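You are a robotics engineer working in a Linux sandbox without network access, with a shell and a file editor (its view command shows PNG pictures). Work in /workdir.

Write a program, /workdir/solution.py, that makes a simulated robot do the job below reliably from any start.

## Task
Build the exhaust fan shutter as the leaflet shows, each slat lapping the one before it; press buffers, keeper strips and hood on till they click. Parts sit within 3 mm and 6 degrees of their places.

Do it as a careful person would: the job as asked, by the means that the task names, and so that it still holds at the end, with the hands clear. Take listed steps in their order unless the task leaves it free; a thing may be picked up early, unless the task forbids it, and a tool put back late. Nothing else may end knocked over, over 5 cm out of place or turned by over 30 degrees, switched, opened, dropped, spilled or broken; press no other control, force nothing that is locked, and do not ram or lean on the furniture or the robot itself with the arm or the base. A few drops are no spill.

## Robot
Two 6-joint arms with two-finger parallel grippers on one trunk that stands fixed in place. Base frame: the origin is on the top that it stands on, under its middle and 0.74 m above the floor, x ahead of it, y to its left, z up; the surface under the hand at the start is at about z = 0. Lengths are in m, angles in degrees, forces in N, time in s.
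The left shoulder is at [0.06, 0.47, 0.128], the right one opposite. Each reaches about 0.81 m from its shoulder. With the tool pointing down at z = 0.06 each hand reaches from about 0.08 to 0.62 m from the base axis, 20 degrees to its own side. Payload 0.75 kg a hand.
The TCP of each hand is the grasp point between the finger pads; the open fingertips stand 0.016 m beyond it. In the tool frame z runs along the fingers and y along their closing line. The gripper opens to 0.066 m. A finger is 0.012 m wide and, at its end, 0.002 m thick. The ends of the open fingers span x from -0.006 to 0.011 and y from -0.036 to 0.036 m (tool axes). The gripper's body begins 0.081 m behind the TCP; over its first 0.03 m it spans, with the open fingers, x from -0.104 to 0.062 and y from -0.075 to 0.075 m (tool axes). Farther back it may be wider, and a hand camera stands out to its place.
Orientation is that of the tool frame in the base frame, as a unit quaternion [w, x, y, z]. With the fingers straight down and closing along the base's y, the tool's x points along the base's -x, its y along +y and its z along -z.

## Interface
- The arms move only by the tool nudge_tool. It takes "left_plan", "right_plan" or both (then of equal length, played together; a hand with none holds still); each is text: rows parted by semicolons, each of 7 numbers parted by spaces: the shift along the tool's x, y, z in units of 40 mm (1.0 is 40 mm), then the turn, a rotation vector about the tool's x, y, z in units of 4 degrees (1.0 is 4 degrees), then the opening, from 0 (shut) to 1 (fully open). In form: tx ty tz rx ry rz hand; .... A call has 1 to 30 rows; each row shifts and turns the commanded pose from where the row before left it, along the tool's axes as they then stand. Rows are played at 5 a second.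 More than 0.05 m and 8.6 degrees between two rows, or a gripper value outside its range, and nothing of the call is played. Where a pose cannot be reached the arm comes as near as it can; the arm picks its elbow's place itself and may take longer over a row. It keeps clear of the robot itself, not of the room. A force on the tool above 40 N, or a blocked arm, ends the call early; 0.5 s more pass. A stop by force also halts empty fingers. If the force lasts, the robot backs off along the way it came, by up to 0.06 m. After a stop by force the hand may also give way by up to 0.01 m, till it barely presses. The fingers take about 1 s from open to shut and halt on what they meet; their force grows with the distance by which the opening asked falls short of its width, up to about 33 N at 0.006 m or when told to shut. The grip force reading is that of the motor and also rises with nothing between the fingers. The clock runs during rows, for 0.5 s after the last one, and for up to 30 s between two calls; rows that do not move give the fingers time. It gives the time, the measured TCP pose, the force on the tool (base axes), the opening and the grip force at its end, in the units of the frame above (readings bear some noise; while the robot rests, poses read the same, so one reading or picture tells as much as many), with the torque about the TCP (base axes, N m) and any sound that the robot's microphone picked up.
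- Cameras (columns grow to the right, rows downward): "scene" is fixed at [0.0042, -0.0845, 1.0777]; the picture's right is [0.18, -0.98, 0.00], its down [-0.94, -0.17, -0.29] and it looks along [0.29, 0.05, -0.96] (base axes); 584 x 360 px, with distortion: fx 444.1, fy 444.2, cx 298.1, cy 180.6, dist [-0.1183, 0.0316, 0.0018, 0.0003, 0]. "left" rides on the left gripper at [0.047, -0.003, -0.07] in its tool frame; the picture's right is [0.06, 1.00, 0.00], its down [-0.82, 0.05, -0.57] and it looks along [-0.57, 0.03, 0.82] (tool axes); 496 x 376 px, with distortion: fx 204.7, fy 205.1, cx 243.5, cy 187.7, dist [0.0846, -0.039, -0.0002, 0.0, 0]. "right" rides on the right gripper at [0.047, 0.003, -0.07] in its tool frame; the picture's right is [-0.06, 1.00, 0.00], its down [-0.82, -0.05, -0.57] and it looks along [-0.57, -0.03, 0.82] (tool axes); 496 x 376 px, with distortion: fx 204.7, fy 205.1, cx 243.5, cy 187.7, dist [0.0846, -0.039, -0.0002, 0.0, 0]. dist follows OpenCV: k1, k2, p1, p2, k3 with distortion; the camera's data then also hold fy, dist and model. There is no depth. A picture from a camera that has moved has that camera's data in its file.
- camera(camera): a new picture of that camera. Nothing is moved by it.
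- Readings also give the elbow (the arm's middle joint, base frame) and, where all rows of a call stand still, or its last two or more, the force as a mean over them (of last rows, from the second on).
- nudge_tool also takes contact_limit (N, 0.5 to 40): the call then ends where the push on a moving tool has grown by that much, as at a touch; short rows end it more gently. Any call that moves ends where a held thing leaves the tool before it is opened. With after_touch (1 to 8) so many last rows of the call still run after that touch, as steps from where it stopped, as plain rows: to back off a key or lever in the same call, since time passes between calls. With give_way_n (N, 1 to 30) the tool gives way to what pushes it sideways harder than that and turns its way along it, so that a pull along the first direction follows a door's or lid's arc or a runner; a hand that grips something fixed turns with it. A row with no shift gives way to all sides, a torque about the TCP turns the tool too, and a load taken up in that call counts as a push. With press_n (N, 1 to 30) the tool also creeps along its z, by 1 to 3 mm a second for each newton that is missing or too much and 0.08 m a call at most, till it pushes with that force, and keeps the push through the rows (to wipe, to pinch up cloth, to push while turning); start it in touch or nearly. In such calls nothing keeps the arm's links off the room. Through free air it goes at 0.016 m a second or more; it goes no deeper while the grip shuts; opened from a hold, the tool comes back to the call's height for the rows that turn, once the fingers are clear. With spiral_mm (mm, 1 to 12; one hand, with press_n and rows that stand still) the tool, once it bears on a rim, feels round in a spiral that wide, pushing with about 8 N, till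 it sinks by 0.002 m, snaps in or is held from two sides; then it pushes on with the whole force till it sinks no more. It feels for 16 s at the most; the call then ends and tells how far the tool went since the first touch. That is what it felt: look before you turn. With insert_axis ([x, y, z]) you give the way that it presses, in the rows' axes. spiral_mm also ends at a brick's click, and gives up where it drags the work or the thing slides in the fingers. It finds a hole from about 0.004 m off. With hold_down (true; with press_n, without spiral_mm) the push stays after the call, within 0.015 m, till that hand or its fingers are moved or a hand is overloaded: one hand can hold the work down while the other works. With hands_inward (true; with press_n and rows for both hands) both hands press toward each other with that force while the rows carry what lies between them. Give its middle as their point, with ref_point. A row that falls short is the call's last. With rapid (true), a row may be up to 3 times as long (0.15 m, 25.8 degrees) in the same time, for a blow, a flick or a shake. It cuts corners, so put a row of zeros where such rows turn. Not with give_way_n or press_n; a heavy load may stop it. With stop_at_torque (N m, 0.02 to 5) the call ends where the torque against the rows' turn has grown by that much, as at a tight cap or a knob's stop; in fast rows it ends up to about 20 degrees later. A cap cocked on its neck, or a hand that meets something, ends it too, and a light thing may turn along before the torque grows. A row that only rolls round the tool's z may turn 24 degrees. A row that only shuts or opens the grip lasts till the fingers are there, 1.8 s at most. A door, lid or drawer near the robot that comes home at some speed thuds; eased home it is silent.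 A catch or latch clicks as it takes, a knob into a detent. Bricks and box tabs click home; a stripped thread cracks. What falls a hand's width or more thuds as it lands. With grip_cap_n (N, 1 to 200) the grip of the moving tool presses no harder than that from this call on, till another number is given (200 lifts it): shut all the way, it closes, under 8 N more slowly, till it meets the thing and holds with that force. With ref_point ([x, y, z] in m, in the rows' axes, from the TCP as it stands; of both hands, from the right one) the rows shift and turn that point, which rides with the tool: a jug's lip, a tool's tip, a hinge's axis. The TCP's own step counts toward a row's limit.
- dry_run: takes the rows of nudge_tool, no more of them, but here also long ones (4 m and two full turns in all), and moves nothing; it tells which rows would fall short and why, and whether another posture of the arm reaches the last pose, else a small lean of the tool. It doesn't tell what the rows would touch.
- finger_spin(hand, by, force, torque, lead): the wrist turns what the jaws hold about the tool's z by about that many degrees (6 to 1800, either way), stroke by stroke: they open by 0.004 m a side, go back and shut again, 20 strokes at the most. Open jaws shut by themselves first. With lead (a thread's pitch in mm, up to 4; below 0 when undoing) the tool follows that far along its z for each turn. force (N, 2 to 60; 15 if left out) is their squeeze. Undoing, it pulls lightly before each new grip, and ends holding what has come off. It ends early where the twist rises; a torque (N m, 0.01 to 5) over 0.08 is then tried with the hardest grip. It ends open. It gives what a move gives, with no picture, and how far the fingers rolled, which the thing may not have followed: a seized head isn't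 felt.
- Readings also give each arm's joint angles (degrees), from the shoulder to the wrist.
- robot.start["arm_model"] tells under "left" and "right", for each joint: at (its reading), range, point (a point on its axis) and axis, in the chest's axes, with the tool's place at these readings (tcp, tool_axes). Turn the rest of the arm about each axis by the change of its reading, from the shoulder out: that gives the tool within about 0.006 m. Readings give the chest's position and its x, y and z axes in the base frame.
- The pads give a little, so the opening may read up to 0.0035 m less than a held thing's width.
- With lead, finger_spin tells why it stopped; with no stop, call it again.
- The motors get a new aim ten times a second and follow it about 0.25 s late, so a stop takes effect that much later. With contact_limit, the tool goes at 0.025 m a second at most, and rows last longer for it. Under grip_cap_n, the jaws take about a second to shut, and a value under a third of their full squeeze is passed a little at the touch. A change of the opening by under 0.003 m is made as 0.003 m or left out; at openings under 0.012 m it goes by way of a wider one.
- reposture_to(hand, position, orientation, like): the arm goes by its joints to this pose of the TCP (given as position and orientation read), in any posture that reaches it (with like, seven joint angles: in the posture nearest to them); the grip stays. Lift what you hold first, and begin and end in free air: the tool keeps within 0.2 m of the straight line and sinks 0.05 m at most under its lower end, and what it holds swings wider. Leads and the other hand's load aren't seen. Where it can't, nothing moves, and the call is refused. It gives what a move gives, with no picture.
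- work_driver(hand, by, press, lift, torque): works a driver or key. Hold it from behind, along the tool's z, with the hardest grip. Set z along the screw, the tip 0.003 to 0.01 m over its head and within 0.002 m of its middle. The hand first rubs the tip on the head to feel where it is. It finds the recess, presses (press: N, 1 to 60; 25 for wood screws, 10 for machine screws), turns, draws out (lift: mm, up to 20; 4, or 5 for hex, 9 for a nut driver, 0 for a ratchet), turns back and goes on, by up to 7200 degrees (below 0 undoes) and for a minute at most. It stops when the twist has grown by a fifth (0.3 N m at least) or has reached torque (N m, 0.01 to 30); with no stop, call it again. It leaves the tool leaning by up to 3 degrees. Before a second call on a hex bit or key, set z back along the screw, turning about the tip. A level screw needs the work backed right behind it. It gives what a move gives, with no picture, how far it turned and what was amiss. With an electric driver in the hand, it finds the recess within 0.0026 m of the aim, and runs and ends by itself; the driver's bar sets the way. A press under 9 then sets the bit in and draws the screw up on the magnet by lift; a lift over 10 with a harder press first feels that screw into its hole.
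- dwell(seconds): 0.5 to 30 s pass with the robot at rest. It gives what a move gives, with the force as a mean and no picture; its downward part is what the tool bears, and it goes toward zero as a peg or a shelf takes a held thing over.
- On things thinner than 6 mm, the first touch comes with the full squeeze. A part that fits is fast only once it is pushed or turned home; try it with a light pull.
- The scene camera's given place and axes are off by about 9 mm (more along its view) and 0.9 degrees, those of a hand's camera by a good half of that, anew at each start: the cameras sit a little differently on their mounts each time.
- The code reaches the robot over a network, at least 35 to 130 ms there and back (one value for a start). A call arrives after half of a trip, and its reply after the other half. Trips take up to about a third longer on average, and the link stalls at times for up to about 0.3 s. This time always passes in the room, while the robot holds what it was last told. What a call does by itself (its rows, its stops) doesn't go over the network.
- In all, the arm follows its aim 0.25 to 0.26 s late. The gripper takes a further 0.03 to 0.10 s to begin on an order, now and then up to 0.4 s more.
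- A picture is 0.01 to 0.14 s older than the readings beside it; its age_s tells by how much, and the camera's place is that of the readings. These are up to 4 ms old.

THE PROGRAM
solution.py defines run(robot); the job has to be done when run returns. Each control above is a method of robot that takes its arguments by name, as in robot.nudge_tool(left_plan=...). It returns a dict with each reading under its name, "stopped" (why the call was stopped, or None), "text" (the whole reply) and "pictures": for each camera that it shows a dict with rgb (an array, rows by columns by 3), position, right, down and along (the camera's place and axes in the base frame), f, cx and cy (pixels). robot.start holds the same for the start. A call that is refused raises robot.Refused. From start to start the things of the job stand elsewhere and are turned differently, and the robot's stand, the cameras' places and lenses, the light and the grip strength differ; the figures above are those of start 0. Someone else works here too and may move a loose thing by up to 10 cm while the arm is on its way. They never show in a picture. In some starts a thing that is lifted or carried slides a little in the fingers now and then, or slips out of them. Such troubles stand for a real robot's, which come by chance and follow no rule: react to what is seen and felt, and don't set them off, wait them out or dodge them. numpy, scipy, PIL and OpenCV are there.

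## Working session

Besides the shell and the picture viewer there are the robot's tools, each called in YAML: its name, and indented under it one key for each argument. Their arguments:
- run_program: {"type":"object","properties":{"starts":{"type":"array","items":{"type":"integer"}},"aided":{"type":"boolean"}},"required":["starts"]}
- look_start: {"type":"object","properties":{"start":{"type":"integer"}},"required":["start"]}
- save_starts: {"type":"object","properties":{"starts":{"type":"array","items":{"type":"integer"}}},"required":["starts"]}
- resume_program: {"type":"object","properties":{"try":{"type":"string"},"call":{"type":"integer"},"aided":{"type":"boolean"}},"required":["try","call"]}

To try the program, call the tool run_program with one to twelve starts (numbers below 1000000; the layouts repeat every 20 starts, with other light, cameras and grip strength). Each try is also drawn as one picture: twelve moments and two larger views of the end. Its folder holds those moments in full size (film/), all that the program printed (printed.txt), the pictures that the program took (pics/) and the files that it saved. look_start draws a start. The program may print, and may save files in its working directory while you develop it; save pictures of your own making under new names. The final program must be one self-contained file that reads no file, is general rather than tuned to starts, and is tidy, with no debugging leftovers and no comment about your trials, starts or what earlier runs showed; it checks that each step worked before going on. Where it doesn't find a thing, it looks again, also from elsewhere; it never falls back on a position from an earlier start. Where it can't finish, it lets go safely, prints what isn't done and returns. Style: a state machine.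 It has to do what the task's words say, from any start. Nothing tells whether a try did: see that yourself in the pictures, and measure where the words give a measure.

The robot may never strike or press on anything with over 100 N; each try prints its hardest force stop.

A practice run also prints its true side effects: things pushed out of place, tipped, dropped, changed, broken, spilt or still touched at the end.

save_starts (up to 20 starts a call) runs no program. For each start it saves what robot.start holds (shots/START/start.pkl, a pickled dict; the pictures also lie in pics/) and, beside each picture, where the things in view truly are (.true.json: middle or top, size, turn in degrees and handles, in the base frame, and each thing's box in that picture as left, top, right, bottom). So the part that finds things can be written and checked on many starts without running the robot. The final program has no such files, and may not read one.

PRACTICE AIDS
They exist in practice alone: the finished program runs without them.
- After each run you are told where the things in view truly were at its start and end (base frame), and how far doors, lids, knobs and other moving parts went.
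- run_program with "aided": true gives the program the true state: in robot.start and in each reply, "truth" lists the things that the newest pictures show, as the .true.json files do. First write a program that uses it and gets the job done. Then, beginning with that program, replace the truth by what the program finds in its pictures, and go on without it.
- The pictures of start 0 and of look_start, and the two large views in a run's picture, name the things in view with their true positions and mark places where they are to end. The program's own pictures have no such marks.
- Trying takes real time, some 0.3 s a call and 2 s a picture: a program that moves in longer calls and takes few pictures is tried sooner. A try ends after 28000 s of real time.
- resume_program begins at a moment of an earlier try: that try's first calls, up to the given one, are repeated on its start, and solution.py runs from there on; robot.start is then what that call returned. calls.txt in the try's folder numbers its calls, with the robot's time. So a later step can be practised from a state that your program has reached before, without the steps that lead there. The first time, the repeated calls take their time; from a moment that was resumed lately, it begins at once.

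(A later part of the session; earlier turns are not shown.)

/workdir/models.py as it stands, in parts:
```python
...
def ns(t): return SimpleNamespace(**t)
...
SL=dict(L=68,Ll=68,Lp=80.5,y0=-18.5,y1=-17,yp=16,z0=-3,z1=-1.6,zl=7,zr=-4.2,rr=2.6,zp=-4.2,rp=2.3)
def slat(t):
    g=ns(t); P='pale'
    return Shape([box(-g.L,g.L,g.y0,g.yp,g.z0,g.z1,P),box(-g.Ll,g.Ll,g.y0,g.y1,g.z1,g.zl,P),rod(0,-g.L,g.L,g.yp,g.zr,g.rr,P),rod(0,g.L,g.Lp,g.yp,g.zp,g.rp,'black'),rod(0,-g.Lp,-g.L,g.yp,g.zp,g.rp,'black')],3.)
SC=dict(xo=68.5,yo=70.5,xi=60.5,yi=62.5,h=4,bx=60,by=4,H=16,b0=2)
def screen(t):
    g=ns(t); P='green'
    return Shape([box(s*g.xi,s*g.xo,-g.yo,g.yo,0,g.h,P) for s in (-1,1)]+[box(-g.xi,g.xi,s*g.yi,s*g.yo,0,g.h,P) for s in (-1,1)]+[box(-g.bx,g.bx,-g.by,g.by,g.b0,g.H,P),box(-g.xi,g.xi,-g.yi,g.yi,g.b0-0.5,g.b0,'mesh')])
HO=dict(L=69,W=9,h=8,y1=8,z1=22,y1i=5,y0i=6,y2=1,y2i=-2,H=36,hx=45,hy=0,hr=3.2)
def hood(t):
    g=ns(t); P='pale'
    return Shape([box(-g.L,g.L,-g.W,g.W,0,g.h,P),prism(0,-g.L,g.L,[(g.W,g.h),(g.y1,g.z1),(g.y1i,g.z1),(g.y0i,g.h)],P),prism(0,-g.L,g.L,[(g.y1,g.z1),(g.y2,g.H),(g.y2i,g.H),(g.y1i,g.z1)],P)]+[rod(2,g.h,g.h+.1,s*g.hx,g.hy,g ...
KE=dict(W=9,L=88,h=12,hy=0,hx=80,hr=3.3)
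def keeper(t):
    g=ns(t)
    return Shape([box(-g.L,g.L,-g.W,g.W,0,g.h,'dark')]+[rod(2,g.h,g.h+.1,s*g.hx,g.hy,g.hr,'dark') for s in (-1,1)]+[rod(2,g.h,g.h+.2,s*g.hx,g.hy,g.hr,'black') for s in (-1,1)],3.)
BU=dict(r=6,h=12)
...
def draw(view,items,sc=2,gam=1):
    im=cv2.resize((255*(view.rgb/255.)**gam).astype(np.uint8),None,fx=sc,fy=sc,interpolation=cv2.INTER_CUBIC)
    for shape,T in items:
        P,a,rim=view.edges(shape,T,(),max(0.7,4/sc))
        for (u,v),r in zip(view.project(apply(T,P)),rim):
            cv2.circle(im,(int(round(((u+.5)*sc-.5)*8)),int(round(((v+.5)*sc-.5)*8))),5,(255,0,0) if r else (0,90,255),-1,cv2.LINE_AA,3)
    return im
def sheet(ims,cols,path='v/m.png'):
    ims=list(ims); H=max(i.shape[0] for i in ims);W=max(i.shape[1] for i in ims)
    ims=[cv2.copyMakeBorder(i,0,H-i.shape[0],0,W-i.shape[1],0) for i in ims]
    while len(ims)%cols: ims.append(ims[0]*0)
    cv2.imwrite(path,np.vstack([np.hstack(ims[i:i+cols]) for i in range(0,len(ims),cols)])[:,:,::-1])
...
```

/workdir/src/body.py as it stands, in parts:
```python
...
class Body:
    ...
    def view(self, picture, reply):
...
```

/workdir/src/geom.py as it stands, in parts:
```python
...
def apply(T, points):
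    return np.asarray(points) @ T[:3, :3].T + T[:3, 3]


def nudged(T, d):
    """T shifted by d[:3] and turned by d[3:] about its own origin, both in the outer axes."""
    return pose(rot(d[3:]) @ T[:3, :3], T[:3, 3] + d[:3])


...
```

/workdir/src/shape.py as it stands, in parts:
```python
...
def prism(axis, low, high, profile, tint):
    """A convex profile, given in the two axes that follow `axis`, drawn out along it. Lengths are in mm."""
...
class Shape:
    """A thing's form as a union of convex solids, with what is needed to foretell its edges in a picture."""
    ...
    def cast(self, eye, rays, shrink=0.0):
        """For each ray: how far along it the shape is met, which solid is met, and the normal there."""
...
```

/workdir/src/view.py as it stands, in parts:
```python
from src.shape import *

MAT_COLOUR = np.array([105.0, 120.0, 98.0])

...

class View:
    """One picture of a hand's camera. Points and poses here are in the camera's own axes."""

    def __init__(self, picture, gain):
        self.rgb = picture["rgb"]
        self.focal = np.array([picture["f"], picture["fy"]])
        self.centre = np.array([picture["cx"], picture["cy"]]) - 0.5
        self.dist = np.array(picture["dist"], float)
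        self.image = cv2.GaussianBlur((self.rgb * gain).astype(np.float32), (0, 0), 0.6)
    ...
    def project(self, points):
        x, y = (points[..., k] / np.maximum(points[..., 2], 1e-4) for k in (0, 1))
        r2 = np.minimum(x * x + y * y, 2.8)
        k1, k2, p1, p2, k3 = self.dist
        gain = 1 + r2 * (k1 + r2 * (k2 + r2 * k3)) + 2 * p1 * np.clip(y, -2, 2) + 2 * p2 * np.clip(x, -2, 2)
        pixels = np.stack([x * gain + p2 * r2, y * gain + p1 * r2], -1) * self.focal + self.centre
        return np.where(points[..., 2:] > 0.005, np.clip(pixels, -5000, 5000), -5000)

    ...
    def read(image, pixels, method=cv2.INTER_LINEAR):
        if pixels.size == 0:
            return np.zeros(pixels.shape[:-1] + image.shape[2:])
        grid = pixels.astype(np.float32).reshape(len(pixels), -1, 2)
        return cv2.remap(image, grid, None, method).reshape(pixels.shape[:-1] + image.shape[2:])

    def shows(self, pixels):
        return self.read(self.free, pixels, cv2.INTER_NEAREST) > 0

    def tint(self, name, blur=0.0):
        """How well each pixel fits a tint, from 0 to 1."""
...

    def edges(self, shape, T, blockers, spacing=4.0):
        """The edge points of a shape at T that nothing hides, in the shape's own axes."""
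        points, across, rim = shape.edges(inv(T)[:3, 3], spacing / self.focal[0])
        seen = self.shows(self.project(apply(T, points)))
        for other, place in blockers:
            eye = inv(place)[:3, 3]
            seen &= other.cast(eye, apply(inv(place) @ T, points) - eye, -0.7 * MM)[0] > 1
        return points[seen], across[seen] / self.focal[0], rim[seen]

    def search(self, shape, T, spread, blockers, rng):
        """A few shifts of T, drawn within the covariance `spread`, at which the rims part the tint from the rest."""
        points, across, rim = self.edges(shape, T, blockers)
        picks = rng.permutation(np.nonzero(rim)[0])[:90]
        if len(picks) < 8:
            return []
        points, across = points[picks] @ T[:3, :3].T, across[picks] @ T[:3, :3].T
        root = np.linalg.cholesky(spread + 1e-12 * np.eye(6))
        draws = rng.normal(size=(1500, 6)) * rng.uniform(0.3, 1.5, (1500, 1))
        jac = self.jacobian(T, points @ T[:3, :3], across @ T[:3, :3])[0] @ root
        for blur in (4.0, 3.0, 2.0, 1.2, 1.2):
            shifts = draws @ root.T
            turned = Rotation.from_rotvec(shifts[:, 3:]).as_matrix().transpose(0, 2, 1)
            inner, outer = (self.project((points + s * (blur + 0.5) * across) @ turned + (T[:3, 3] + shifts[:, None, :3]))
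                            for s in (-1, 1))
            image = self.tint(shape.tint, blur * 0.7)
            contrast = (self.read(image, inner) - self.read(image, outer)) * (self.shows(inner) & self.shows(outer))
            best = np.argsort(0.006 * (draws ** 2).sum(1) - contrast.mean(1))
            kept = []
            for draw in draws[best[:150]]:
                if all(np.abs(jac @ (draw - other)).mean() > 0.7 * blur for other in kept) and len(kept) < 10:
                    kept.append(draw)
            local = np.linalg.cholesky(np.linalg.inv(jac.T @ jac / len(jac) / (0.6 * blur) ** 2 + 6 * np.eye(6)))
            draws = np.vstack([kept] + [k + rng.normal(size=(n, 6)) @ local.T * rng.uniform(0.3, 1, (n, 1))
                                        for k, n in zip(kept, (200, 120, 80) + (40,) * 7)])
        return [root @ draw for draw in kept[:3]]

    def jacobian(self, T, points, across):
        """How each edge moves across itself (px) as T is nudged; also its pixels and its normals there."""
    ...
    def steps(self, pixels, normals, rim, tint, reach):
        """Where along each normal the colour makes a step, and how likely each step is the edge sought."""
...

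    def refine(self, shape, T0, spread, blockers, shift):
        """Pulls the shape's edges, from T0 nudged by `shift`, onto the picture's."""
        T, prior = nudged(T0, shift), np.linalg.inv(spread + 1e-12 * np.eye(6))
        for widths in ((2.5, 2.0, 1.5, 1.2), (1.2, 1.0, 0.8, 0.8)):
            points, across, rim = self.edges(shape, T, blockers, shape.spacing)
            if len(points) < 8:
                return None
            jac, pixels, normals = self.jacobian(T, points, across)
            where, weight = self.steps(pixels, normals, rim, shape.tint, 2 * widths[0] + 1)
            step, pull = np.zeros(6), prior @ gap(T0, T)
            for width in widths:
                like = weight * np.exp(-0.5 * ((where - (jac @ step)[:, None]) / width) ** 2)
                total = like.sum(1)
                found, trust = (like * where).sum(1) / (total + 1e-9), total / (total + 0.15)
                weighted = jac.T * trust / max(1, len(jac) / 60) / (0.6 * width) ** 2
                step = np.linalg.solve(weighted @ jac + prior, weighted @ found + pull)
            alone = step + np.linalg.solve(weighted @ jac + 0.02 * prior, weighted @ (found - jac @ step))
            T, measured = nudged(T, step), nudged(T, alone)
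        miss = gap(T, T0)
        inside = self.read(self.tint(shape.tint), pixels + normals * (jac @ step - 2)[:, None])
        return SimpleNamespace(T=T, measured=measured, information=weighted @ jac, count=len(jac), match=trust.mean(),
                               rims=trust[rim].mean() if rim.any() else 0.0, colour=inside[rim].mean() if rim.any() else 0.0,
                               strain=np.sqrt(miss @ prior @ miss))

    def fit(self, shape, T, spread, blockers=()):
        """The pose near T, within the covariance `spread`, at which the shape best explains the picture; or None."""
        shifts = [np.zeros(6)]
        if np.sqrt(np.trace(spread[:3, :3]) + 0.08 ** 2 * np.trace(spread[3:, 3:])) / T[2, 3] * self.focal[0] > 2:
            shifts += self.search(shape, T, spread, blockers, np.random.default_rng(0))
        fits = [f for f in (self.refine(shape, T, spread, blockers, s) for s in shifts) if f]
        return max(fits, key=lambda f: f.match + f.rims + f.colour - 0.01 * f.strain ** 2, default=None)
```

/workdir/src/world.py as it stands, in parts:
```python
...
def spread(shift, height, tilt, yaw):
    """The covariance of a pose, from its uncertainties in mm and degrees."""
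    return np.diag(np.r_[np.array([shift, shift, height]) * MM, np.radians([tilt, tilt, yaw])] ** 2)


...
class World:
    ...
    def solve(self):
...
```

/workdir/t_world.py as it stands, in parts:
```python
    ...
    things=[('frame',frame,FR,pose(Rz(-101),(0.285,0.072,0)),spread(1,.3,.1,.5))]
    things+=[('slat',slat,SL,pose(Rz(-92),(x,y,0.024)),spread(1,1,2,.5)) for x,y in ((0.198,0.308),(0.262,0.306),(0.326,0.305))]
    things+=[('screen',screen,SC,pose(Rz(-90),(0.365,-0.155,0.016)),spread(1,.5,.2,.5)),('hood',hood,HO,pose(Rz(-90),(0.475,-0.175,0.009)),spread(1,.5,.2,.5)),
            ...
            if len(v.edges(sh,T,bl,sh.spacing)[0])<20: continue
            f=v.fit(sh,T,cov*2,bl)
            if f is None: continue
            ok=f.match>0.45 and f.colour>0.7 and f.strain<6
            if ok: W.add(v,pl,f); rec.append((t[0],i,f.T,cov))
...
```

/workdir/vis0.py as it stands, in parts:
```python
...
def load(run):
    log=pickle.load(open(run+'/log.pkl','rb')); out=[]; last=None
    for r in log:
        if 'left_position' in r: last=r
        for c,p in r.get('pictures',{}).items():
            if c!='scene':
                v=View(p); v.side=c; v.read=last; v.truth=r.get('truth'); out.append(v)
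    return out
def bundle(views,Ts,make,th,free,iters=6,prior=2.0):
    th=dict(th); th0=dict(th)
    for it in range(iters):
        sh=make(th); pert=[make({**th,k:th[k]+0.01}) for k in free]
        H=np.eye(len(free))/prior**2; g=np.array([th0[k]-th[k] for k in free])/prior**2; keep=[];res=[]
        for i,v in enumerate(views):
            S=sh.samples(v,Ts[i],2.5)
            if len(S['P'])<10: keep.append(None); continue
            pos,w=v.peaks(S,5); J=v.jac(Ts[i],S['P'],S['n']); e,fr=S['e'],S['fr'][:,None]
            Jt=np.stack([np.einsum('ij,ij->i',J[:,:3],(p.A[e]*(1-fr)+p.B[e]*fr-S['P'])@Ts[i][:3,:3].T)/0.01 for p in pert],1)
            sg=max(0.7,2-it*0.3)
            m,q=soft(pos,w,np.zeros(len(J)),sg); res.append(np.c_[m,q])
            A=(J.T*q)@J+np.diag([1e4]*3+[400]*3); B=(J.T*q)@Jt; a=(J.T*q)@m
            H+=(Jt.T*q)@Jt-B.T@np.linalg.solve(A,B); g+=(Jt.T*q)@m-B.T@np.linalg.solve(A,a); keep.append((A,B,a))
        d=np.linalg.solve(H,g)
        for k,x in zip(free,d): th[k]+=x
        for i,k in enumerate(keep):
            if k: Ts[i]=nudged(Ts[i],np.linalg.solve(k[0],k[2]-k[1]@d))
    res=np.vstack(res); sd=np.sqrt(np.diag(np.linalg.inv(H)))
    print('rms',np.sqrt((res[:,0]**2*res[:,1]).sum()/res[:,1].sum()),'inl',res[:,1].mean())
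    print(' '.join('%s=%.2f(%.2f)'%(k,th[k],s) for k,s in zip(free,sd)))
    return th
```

```bash
cd /workdir; cat >> models.py <<'E'
def bundle(recs,make,th,free,iters=7,prior=2.0,w0=2.0):
    """recs: [view,T,cov,blockers]"""
    th=dict(th); th0=dict(th); T0=[r[1] for r in recs]
    for it in range(iters):
        sh=make(th); pert=[make({**th,k:th[k]+0.01}) for k in free]
        H=np.eye(len(free))/prior**2; g=np.array([th0[k]-th[k] for k in free])/prior**2; keep=[];res=[]
        for i,(v,T,cov,bl) in enumerate(recs):
            P,a,rim=sh.edges(inv(T)[:3,3],2.5/v.focal[0]); e,fr=sh.last
            m=v.shows(v.project(apply(T,P)))
            for o,pl in bl:
                eye=inv(pl)[:3,3]; m&=o.cast(eye,apply(inv(pl)@T,P)-eye,-0.7*MM)[0]>1
            if m.sum()<10: keep.append(None); continue
            P,a,rim,e,fr=P[m],a[m]/v.focal[0],rim[m],e[m],fr[m][:,None]
            J,px,n=v.jacobian(T,P,a); pos,w=v.steps(px,n,rim,sh.tint,5)
            Jt=np.stack([((p.heads[e]*(1-fr)+p.tails[e]*fr-P)@T[:3,:3].T*J[:,:3]).sum(1)/0.01 for p in pert],1)
            sg=max(0.7,w0-it*0.25); l=w*np.exp(-0.5*(pos/sg)**2); t=l.sum(1); m=(l*pos).sum(1)/(t+1e-9); q=t/(t+0.15); res.append(np.c_[m,q]); q=q/2
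            Pi=np.linalg.inv(cov*2)
            A=(J.T*q)@J+Pi; B=(J.T*q)@Jt; b=(J.T*q)@m+Pi@gap(T0[i],T)
            H+=(Jt.T*q)@Jt-B.T@np.linalg.solve(A,B); g+=(Jt.T*q)@m-B.T@np.linalg.solve(A,b); keep.append((A,B,b))
        d=np.linalg.solve(H,g)
        for k,x in zip(free,d): th[k]+=x
        for i,k in enumerate(keep):
            if k: recs[i][1]=nudged(recs[i][1],np.linalg.solve(k[0],k[2]-k[1]@d))
    res=np.vstack(res); sd=np.sqrt(np.diag(np.linalg.inv(H)))
    print('rms %.2f inl %.2f'%(np.sqrt((res[:,0]**2*res[:,1]).sum()/res[:,1].sum()),res[:,1].mean()),' '.join('%s=%.2f(%.2f)'%(k,th[k],s) for k,s in zip(free,sd)))
    return {k:round(float(v),2) for k,v in th.items()}
def crop(view,shape,T,point,size=40,sc=5,gam=1,over=True):
    u=view.project(apply(T,np.array([point])*MM))[0]; im=draw(view,[(shape,T)] if over else [],sc,gam)
    return cv2.getRectSubPix(im,(2*size*sc,2*size*sc),(float(u[0]*sc),float(u[1]*sc)))
E
python3 - <<'E'
from models import *
import pickle
V,rec=pickle.load(open('rec.pkl','rb'))
R={}
for n,i,T,cov in rec: R.setdefault(n,{}).setdefault(i,[]).append(T)
h=hood(HO); ims=[]
for i,p in ((38,(69,0,18)),(39,(-69,0,18)),(40,(-69,0,18)),(35,(-69,0,18)),(41,(-55,0,18)),(42,(-60,0,18)),(44,(69,0,18)),(45,(-69,0,18)),(47,(69,0,18)),(31,(-69,0,18))):
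    T=R['hood'][i][0]
    c=[np.array(p)*[s,1,1] for s in (1,-1)]; c.sort(key=lambda q:np.linalg.norm(apply(T,q*MM))+(not V[i].shows(V[i].project(apply(T,q[None]*MM)))[0]))
    ims.append(crop(V[i],h,T,c[0],37,4,1.3))
sheet(ims,5)
E
```

```text
(no output)
```

View /workdir/v/m.png

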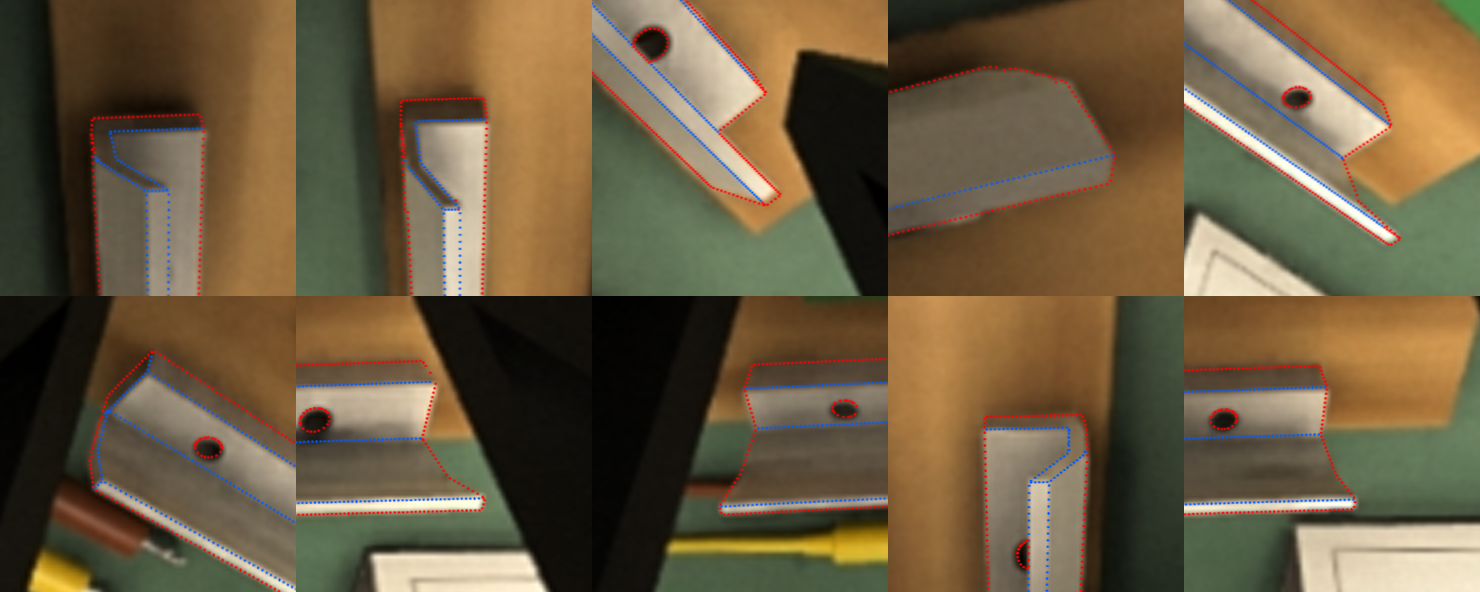

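```bash
cd /workdir; python3 - <<'E'
s=open('models.py').read()
a=s.index("HO=dict"); b=s.index("KE=dict")
s=s[:a]+'''HO=dict(L=69,W=9,h=8,y0=9,y1=8.3,y2=5.5,y3=1,t0=3,t1=3,t2=3,t3=3,H=36,Hi=35.5,hx=45,hy=0,hr=3.2)
def hood(t):
    g=ns(t); P='pale'; o=[(g.y0,g.h),(g.y1,17),(g.y2,27),(g.y3,g.H)]; i=[(g.y0-g.t0,g.h),(g.y1-g.t1,17),(g.y2-g.t2,27),(g.y3-g.t3,g.Hi)]
    return Shape([box(-g.L,g.L,-g.W,g.W,0,g.h,P)]+[prism(0,-g.L,g.L,[o[k],o[k+1],i[k+1],i[k]],P) for k in range(3)]+[rod(2,g.h,g.h+.1,s*g.hx,g.hy,g.hr,'black') for s in (-1,1)],3.)
'''+s[b:]
s=s.replace("+[rod(2,g.h,g.h+.1,s*g.hx,g.hy,g.hr,'dark') for s in (-1,1)]","")
open('models.py','w').write(s)
from models import *
import pickle
V,rec=pickle.load(open('rec.pkl','rb'))
R={}
for n,i,T,cov in rec:
    if not(n=='slat' and (i>24 or np.linalg.norm(T[:3,3])>0.16)): R.setdefault(n,[]).append([V[i],T,cov,[]])
ho=bundle(R['hood'],hood,HO,[k for k in HO if k not in('L',)])
sl=bundle(R['slat'],slat,SL,[k for k in SL if k not in('Lp','zl','y0')])
sc=bundle(R['screen'],screen,SC,[k for k in SC if k not in('yo','b0')])
ke=bundle(R['keeper'],keeper,KE,[k for k in KE if k not in('L',)])
ims=[]
for sh,rs,pts,n in ((slat(sl),R['slat'],[(70,0,0),(-70,0,0)],10),(screen(sc),R['screen'],[(60,0,8),(-60,0,8)],3),(keeper(ke),R['keeper'],[(78,0,6),(-78,0,6)],2)):
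    c=[(np.linalg.norm(apply(T,np.array(p)*MM)),k,p) for k,(v,T,_,_) in enumerate(rs) for p in pts if v.shows(v.project(apply(T,np.array([p])*MM))+np.array([[0,0],[0,15],[0,-15]])).all()]
    for d,k,p in sorted(c)[:n]: ims.append(crop(rs[k][0],sh,rs[k][1],p,49,3,1.0))
sheet(ims,5)
E
```

```text
rms 0.34 inl 0.77 W=9.13(0.10) h=9.35(0.15) y0=9.13(0.40) y1=8.86(0.12) y2=7.24(0.12) y3=1.22(0.10) t0=3.76(0.44) t1=3.56(0.40) t2=0.54(0.17) t3=3.21(0.05) H=35.94(0.16) Hi=35.87(0.16) hx=44.88(0.14) hy=-0.37(0.16) hr=3.36(0.09)
rms 0.39 inl 0.81 L=68.44(0.12) Ll=68.27(0.21) y1=-16.91(0.03) yp=16.47(0.07) z0=-2.09(0.18) z1=-1.16(0.11) zr=-5.57(0.19) rr=1.79(0.04) zp=-4.38(0.29) rp=1.99(0.07)
rms 0.34 inl 0.81 xo=68.83(0.07) xi=61.11(0.07) yi=62.74(0.04) h=2.00(0.06) bx=60.84(0.10) by=5.81(0.03) H=14.97(0.08)
rms 0.23 inl 0.82 W=9.09(0.04) h=11.39(0.17) hy=-0.22(0.16) hx=80.12(0.19) hr=3.40(0.11)
```

View /workdir/v/m.png

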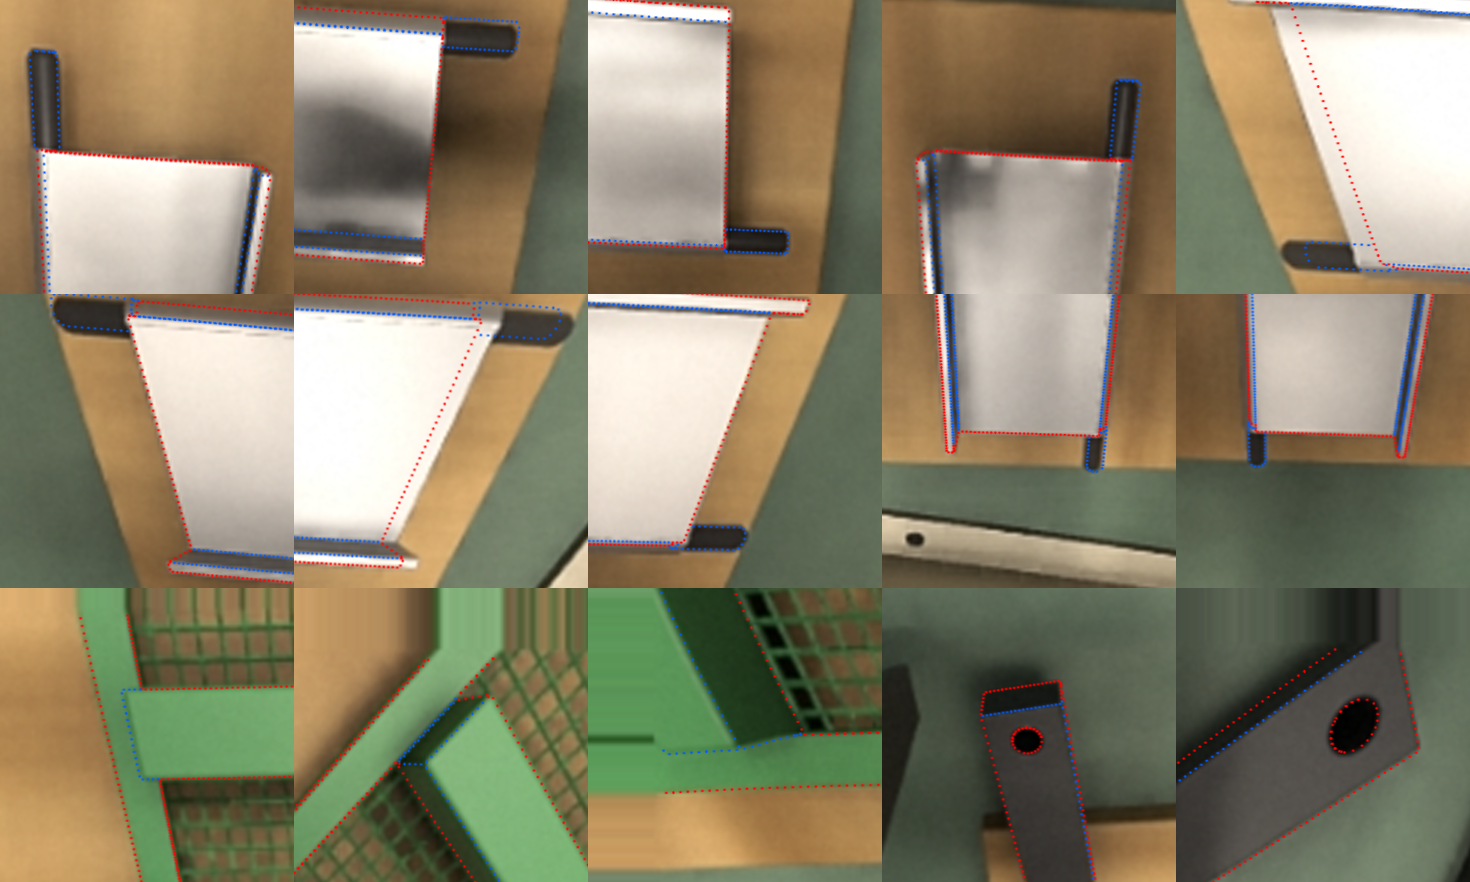

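```bash
cd /workdir; python3 - <<'E'
s=open('models.py').read()
a=s.index("HO=dict"); b=s.index("KE=dict")
s=s[:a]+'''HO=dict(L=69,W=9,h=9,y0=9,y1=9,z1=24,y3=1.2,t0=3.5,t1=3.5,z1i=23,t3=3.2,H=36,Hi=35.5,hx=45,hy=0,hr=3.35)
def hood(t):
    g=ns(t); P='pale'; o=[(g.y0,g.h),(g.y1,g.z1),(g.y3,g.H)]; i=[(g.y0-g.t0,g.h),(g.y1-g.t1,g.z1i),(g.y3-g.t3,g.Hi)]
    return Shape([box(-g.L,g.L,-g.W,g.W,0,g.h,P)]+[prism(0,-g.L,g.L,[o[k],o[k+1],i[k+1],i[k]],P) for k in range(2)]+[rod(2,g.h,g.h+.1,s*g.hx,g.hy,g.hr,'black') for s in (-1,1)],3.)
'''+s[b:]
a=s.index("SL=dict"); b=s.index("SC=dict")
s=s[:a]+'''SL=dict(L=68.3,Lp=80.5,y0=-18.5,y1=-16.9,y2=18.3,y3=14,yp=16.4,z0=-3,z1=-1.6,zl=7,zb=-7,zp=-4.4,rp=2.2)
def slat(t):
    g=ns(t); P='pale'
    return Shape([box(-g.L,g.L,g.y0,g.y2,g.z0,g.z1,P),box(-g.L,g.L,g.y0,g.y1,g.z1,g.zl,P),box(-g.L,g.L,g.y3,g.y2,g.zb,g.z0,P),rod(0,g.L,g.Lp,g.yp,g.zp,g.rp,'black'),rod(0,-g.Lp,-g.L,g.yp,g.zp,g.rp,'black')],3.)
'''+s[b:]
s=s.replace("SC=dict(xo=68.5,yo=70.5,xi=60.5,yi=62.5,h=4,bx=60,by=4,H=16,b0=2)","SC=dict(xo=68.7,yo=70.5,xi=61.1,yi=62.7,h=3,bx=61,by=5.9,H=16,b0=2)").replace("KE=dict(W=9,L=88,h=12,hy=0,hx=80,hr=3.3)","KE=dict(W=9,L=88,h=12,hy=0,hx=80,hr=3.4)")
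open('models.py','w').write(s)
E
sed -i 's/spread(1,1,2,.5)/spread(1,2,5,.5)/; s/f.colour>0.7/f.colour>0.4/' t_world.py; python3 t_world.py | tail -11;  python3 - <<'E'
from models import *
import pickle
V,rec=pickle.load(open('rec.pkl','rb'))
R={}
for n,i,T,cov in rec:
    if not(n=='slat' and (i>24 or np.linalg.norm(T[:3,3])>0.16)): R.setdefault(n,[]).append([V[i],T,cov*2,[]])
ho=bundle(R['hood'],hood,HO,[k for k in HO if k not in('L',)])
sl=bundle(R['slat'],slat,SL,[k for k in SL if k not in('L','zl','y0')],iters=10,w0=3)
sc=bundle(R['screen'],screen,SC,[k for k in SC if k not in('yo','H')])
ke=bundle(R['keeper'],keeper,KE,[k for k in KE if k not in('L',)])
ke=bundle(R['buffer'],buffer,BU,['r','h'])
ims=[]
for sh,rs,pts,n in ((slat(sl),R['slat'],[(70,0,0),(-70,0,0)],15),):
    c=[(np.linalg.norm(apply(T,np.array(p)*MM)),k,p) for k,(v,T,_,_) in enumerate(rs) for p in pts if v.shows(v.project(apply(T,np.array([p])*MM))+np.array([[0,0],[0,15],[0,-15]])).all()]
    for d,k,p in sorted(c)[4:n+4]: ims.append(crop(rs[k][0],sh,rs[k][1],p,37,4,1.0))
sheet(ims,5)
E
```

```text
[ 0.64  0.44 -0.4  -0.94  0.59 -0.07 -0.26  0.35  0.05  0.27  1.5  -0.48  0.65  1.02  0.49  0.45  0.15 -0.33 -0.14  0.08  0.01]
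[-0.35  0.46 -0.34  0.36 -0.54 -0.7  -0.28  0.4   0.04  0.17 -1.92 -0.61  0.88 -0.62  0.19  0.95 -0.47 -0.55 -0.35 -0.26 -0.12]
frame [ 0.08 -0.51  0.69 -0.04  0.07  0.11]
slat [-1.21  0.72 -1.5   0.02 -0.72  0.36]
slat [-0.51  3.43 -5.73  0.84  0.83  0.18]
slat [ 0.66  0.22 -0.91  0.51  1.36  0.56]
screen [ 0.44 -0.47 -0.04 -0.08 -0.2  -0.12]
hood [ 0.76 -0.95 -0.19  0.07 -0.22 -0.05]
keeper [-0.19 -0.75  0.37 -0.36  0.19  0.17]
keeper [-0.09 -0.97 -0.34 -0.5  -0.12  0.18]
buffer [ 0.21 -0.36 -0.72 -0.03 -0.06 -0.01]
rms 0.27 inl 0.78 W=8.95(0.12) h=9.71(0.15) y0=9.04(0.34) y1=8.69(0.14) z1=22.56(0.45) y3=1.29(0.12) t0=3.24(0.39) t1=3.28(0.51) z1i=24.04(0.83) t3=3.23(0.05) H=36.14(0.17) Hi=36.04(0.17) hx=45.08(0.13) hy=-0.11(0.16) hr=3.36(0.08)
rms 0.40 inl 0.79 Lp=80.10(0.23) y1=-18.37(0.04) y2=16.85(0.08) y3=14.17(1.03) yp=15.37(0.11) z0=-4.25(0.26) z1=-1.99(0.10) zb=-8.66(0.25) zp=-3.33(0.38) rp=1.26(0.07)
rms 0.38 inl 0.80 xo=69.20(0.08) xi=61.45(0.07) yi=62.78(0.04) h=1.72(0.08) bx=61.17(0.11) by=5.79(0.02) b0=1.32(0.08)
rms 0.25 inl 0.80 W=8.97(0.03) h=11.49(0.13) hy=-0.13(0.10) hx=80.13(0.12) hr=3.48(0.07)
rms 0.23 inl 0.77 r=5.99(0.08) h=11.67(0.53)
```

View /workdir/v/m.png

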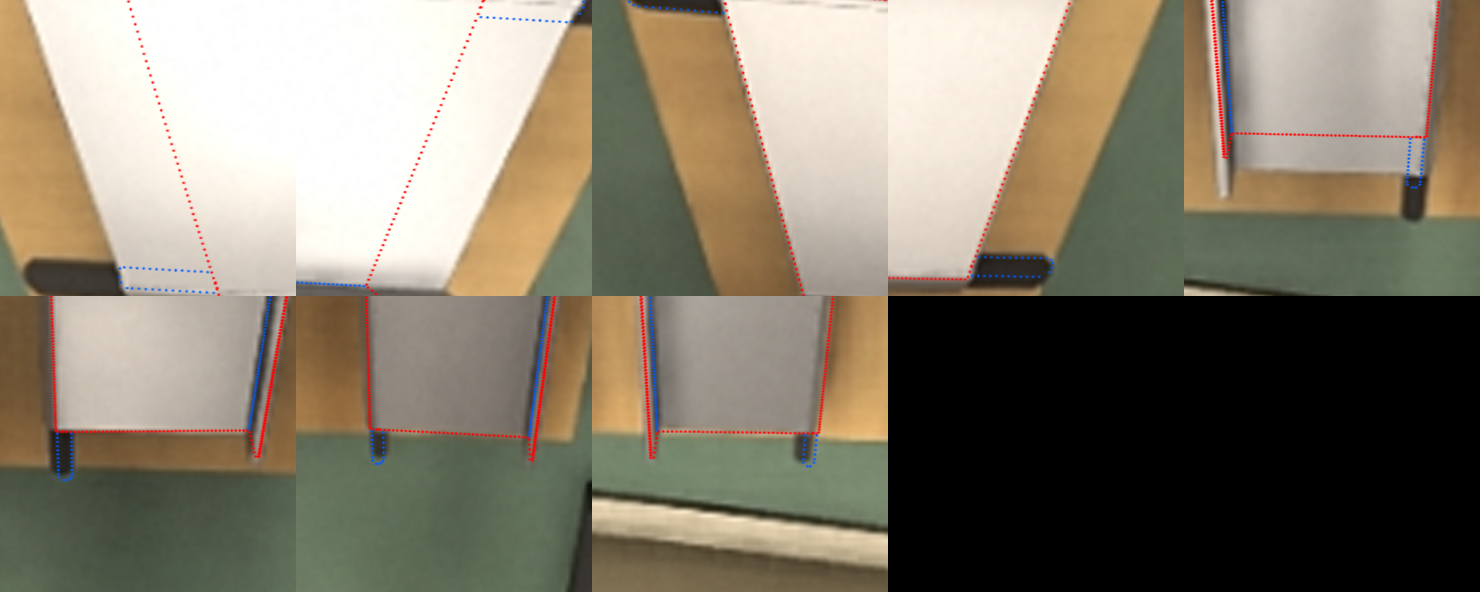

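```bash
cd /workdir; python3 - <<'E'
s=open('src/view.py').read()
s=s.replace('''class View:''','''def leverage(jac):
    """Weights, 1 on average, that let a few short edges count as much as many long ones."""
    weight = np.ones(len(jac))
    for _ in range(2):
        share = ((jac @ np.linalg.inv((jac.T * weight) @ jac / len(jac) + 0.5 * np.eye(6))) * jac).sum(1) + 1e-6
        weight = np.clip(weight * share / (weight * share).mean(), 0.2, 8)
    return weight / weight.mean()


class View:''')
s=s.replace('''        picks = rng.permutation(np.nonzero(rim)[0])[:90]
        if len(picks) < 8:
            return []
        points, across = points[picks] @ T[:3, :3].T, across[picks] @ T[:3, :3].T
        root = np.linalg.cholesky(spread + 1e-12 * np.eye(6))
        draws = rng.normal(size=(1500, 6)) * rng.uniform(0.3, 1.5, (1500, 1))
        jac = self.jacobian(T, points @ T[:3, :3], across @ T[:3, :3])[0] @ root
''','''        if rim.sum() < 8:
            return []
        root = np.linalg.cholesky(spread + 1e-12 * np.eye(6))
        jac = self.jacobian(T, points[rim], across[rim])[0] @ root
        picks = np.searchsorted(np.cumsum(leverage(jac)), (np.arange(90) + 0.5) / 90 * len(jac))
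        points, across, jac = points[rim][picks] @ T[:3, :3].T, across[rim][picks] @ T[:3, :3].T, jac[picks]
        draws = rng.normal(size=(1500, 6)) * rng.uniform(0.3, 1.5, (1500, 1))
''')
s=s.replace("points, across, rim = self.edges(shape, T, blockers)\n","points, across, rim = self.edges(shape, T, blockers, shape.spacing)\n")
s=s.replace("def edges(self, shape, T, blockers, spacing=4.0)","def edges(self, shape, T, blockers, spacing)")
a=s.index("    def refine"); b=s.index("    def fit(")
s=s[:a]+'''    def refine(self, shape, T0, spread, blockers, shift):
        """Pulls the shape's edges, from T0 nudged by `shift`, onto the picture's."""
        T, prior = nudged(T0, shift), np.linalg.inv(spread + 1e-12 * np.eye(6))
        scale = np.repeat([3 * MM, np.radians(3)], 3)
        for widths in ((2.5, 2.0, 1.5, 1.2), (1.2, 1.0, 0.8, 0.8)):
            points, across, rim = self.edges(shape, T, blockers, shape.spacing)
            if len(points) < 8:
                return None
            jac, pixels, normals = self.jacobian(T, points, across)
            where, weight = self.steps(pixels, normals, rim, shape.tint, 2 * widths[0] + 1)
            worth = leverage(jac * scale) * np.where(rim, 1, 0.6)
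            step, pull = np.zeros(6), prior @ gap(T0, T)
            for width in widths:
                like = weight * np.exp(-0.5 * ((where - (jac @ step)[:, None]) / width) ** 2)
                total = like.sum(1)
                found, trust = (like * where).sum(1) / (total + 1e-9), total / (total + 0.15)
                weighted = jac.T * trust * worth / max(1, len(jac) / 50) / (0.6 * width) ** 2
                step = np.linalg.solve(weighted @ jac + prior, weighted @ found + pull)
            alone = step + np.linalg.solve(weighted @ jac + 0.02 * prior, weighted @ (found - jac @ step))
            T, measured = nudged(T, step), nudged(T, alone)
        miss, worth = gap(T, T0), worth / worth.sum()
        close = np.minimum(1.15 * trust, 1) * np.exp(-0.5 * ((found - jac @ step) / 1.2) ** 2)
        inside = self.read(self.tint(shape.tint), pixels + normals * (jac @ step - 1.5)[:, None])
        slack = 0.3 * np.diag(scale ** -2)
        weakest = eigh((jac.T * worth * close) @ jac + slack, (jac.T * worth) @ jac + slack, eigvals_only=True)[0]
        return SimpleNamespace(T=T, measured=measured, information=weighted @ jac, count=len(jac), match=worth @ close,
                               weakest=weakest, colour=(worth * rim) @ inside / (worth @ rim + 1e-9),
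                               strain=np.sqrt(miss @ prior @ miss))

'''+s[b:]
s=s.replace("f.match + f.rims + f.colour - 0.01 * f.strain ** 2","2 * f.match + f.weakest + f.colour - 0.01 * f.strain ** 2")
s=s.replace("from src.shape import *\n","from src.shape import *\nfrom scipy.linalg import eigh\n")
open('src/view.py','w').write(s)
E
sed -i 's/f.rims/f.weakest/; s/f.colour>0.4/f.colour>0.4 and f.weakest>0.45 and (t[0]!="slat" or f.count>180)/; s/f=v.fit(sh,T,cov\*2,bl)/f=v.fit(sh,T,cov*2+spread(1.5,1.5,1,1),bl)/' t_world.py; python3 t_world.py | sed -n '3p;13,25p;30,36p;42p;49,50p;56p;64,80p';  cat > t_b.py <<'E'
from models import *
import pickle
V,rec=pickle.load(open('rec.pkl','rb'))
R={}
for n,i,T,cov in rec:
    if not(n=='slat' and (i>24 or np.linalg.norm(T[:3,3])>0.16)): R.setdefault(n,[]).append([V[i],T,cov*2+spread(1,1,1,1),[]])
sl=bundle(R['slat'],slat,SL,[k for k in SL if k not in('L','zl','y0')],iters=10,w0=2)
ims=[]
for sh,rs,pts,n in ((slat(sl),R['slat'],[(72,10,0),(-72,10,0)],15),):
    c=[(np.linalg.norm(apply(T,np.array(p)*MM)),k,p) for k,(v,T,_,_) in enumerate(rs) for p in pts if v.shows(v.project(apply(T,np.array([p])*MM))+np.array([[0,0],[0,5],[0,-5]])).all()]
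    for d,k,p in sorted(c)[:n]: ims.append(crop(rs[k][0],sh,rs[k][1],p,37,4,1.0))
sheet(ims,5)
E
python3 t_b.py
```

```text
2 fram n564 m0.94 r0.91 c0.99 s1.0 | buff!! n25 m0.78 r0.73 c0.30 s0.8 0.4
12 slat!! n179 m0.74 r0.52 c0.81 s2.1 | slat n254 m0.94 r0.86 c0.98 s1.4 | slat!! n150 m0.87 r0.82 c0.70 s1.1 0.3
13 slat n303 m0.88 r0.78 c0.94 s0.7 | slat n216 m0.83 r0.77 c0.76 s2.2 | slat!! n15 m0.78 r0.48 c1.00 s2.0 0.3
14 fram n293 m0.88 r0.60 c0.90 s0.4 | slat!! n141 m0.80 r0.67 c0.97 s2.5 | slat n190 m0.87 r0.80 c0.89 s1.8 | slat!! n136 m0.78 r0.64 c0.73 s1.5 0.6
15 slat n405 m0.86 r0.77 c0.96 s0.9 | slat n183 m0.89 r0.82 c0.75 s1.7 0.3
16 slat n218 m0.97 r0.92 c1.00 s1.9 | slat!! n100 m0.86 r0.72 c0.78 s1.4 | slat!! n120 m0.87 r0.67 c0.77 s1.4 0.3
17 slat!! n192 m0.87 r0.19 c0.93 s1.9 | slat n238 m0.84 r0.78 c0.79 s1.7 | slat n185 m0.87 r0.80 c0.70 s1.9 0.3
18 slat!! n172 m0.82 r0.69 c0.97 s3.4 | slat n267 m0.95 r0.90 c1.00 s5.5 | slat!! n177 m0.89 r0.81 c0.74 s2.3 0.3
19 slat!! n35 m0.89 r0.81 c0.65 s1.6 | slat n215 m0.85 r0.71 c0.96 s3.0 | slat n289 m0.90 r0.77 c0.93 s1.1 0.3
20 slat n188 m0.82 r0.77 c0.90 s1.5 | slat n188 m0.89 r0.81 c0.97 s1.2 | slat!! n134 m0.78 r0.65 c0.79 s1.4 0.3
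21 fram n50 m0.95 r0.92 c0.79 s0.6 | slat n252 m0.95 r0.95 c0.98 s2.7 | slat n396 m0.77 r0.53 c0.87 s2.0 0.5
22 fram n199 m0.94 r0.87 c0.99 s1.1 | slat!! n173 m0.93 r0.83 c0.89 s2.2 | slat!! n158 m0.97 r0.97 c0.99 s2.7 | slat n326 m0.90 r0.75 c0.81 s1.6 0.6
23 slat n221 m0.92 r0.89 c0.83 s1.8 | slat n276 m0.90 r0.83 c0.81 s2.4 | slat n263 m0.96 r0.95 c0.85 s3.4 0.4
24 slat n229 m0.91 r0.85 c0.99 s1.2 | slat n204 m0.85 r0.77 c0.79 s1.0 0.3
29 scre n344 m0.89 r0.76 c0.66 s0.6 | hood n148 m0.87 r0.78 c0.82 s1.2 | keep n69 m0.77 r0.70 c0.44 s1.6 0.5
30 fram n229 m0.97 r0.92 c1.00 s0.5 | scre n336 m0.94 r0.87 c0.86 s0.4 | hood n67 m0.86 r0.78 c0.83 s0.7 0.6
31 scre n374 m0.90 r0.86 c0.74 s0.6 | hood n220 m0.89 r0.85 c0.83 s0.6 0.3
32 scre n351 m0.91 r0.82 c0.80 s1.2 | keep n25 m0.68 r0.51 c0.86 s4.3 | buff n51 m0.85 r0.81 c0.52 s1.3 0.6
33 scre n300 m0.88 r0.78 c0.57 s0.8 | hood n185 m0.81 r0.60 c0.78 s0.4 0.4
34 scre n315 m0.89 r0.75 c0.77 s0.9 | hood n73 m0.78 r0.64 c0.63 s1.3 | buff n32 m0.79 r0.76 c0.47 s0.8 0.5
35 scre n358 m0.85 r0.71 c0.59 s1.0 | hood n237 m0.91 r0.86 c0.97 s0.4 0.3
41 scre n258 m0.87 r0.84 c0.68 s0.4 | hood n414 m0.88 r0.77 c0.86 s0.6 0.4
48 keep n320 m0.91 r0.76 c0.71 s0.6 | keep n172 m0.96 r0.93 c0.80 s1.6 0.4
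49 scre n134 m0.91 r0.88 c0.90 s1.9 | keep n178 m0.88 r0.83 c0.72 s0.5 0.4
55 fram n515 m0.89 r0.83 c0.99 s0.4 | scre n159 m0.87 r0.78 c0.73 s2.8 | buff n67 m0.83 r0.80 c0.49 s1.2 0.9
[ 1.08 -0.44  0.27 -1.01  0.55  0.13  0.07  0.6   0.03  0.07  2.71 -0.97  0.03  1.41  1.44  0.17  0.06  0.   -0.09 -0.16 -0.02]
[-0.28  0.55 -0.44  0.35 -0.48 -0.68 -0.18  0.01  0.02  0.31 -1.97 -0.61  0.52 -0.08 -0.29  0.82 -0.41 -0.48 -0.4  -0.16 -0.11]
frame [-0.39  0.08  0.45 -0.08  0.02  0.18]
slat [-0.25  0.41 -1.61  0.18 -0.2   0.46]
slat [-0.01  0.55 -0.11  0.09  1.59  0.4 ]
slat [-0.39  0.03 -0.27 -0.53  1.77  0.32]
screen [ 0.13  0.1  -0.06 -0.11 -0.08 -0.08]
hood [ 0.33 -0.4   0.03  0.07 -0.35 -0.02]
keeper [ 0.16 -0.29  0.32 -0.25  0.26  0.25]
keeper [ 0.1  -0.35 -0.19 -0.37  0.01  0.17]
buffer [ 0.08  0.4  -0.95  0.09 -0.02  0.  ]
rms 0.27 inl 0.82 Lp=79.85(0.14) y1=-16.99(0.04) y2=17.77(0.11) y3=12.57(0.87) yp=15.07(0.12) z0=-1.25(0.28) z1=-1.47(0.31) zb=-7.50(0.39) zp=-2.83(0.36) rp=2.18(0.06)
```

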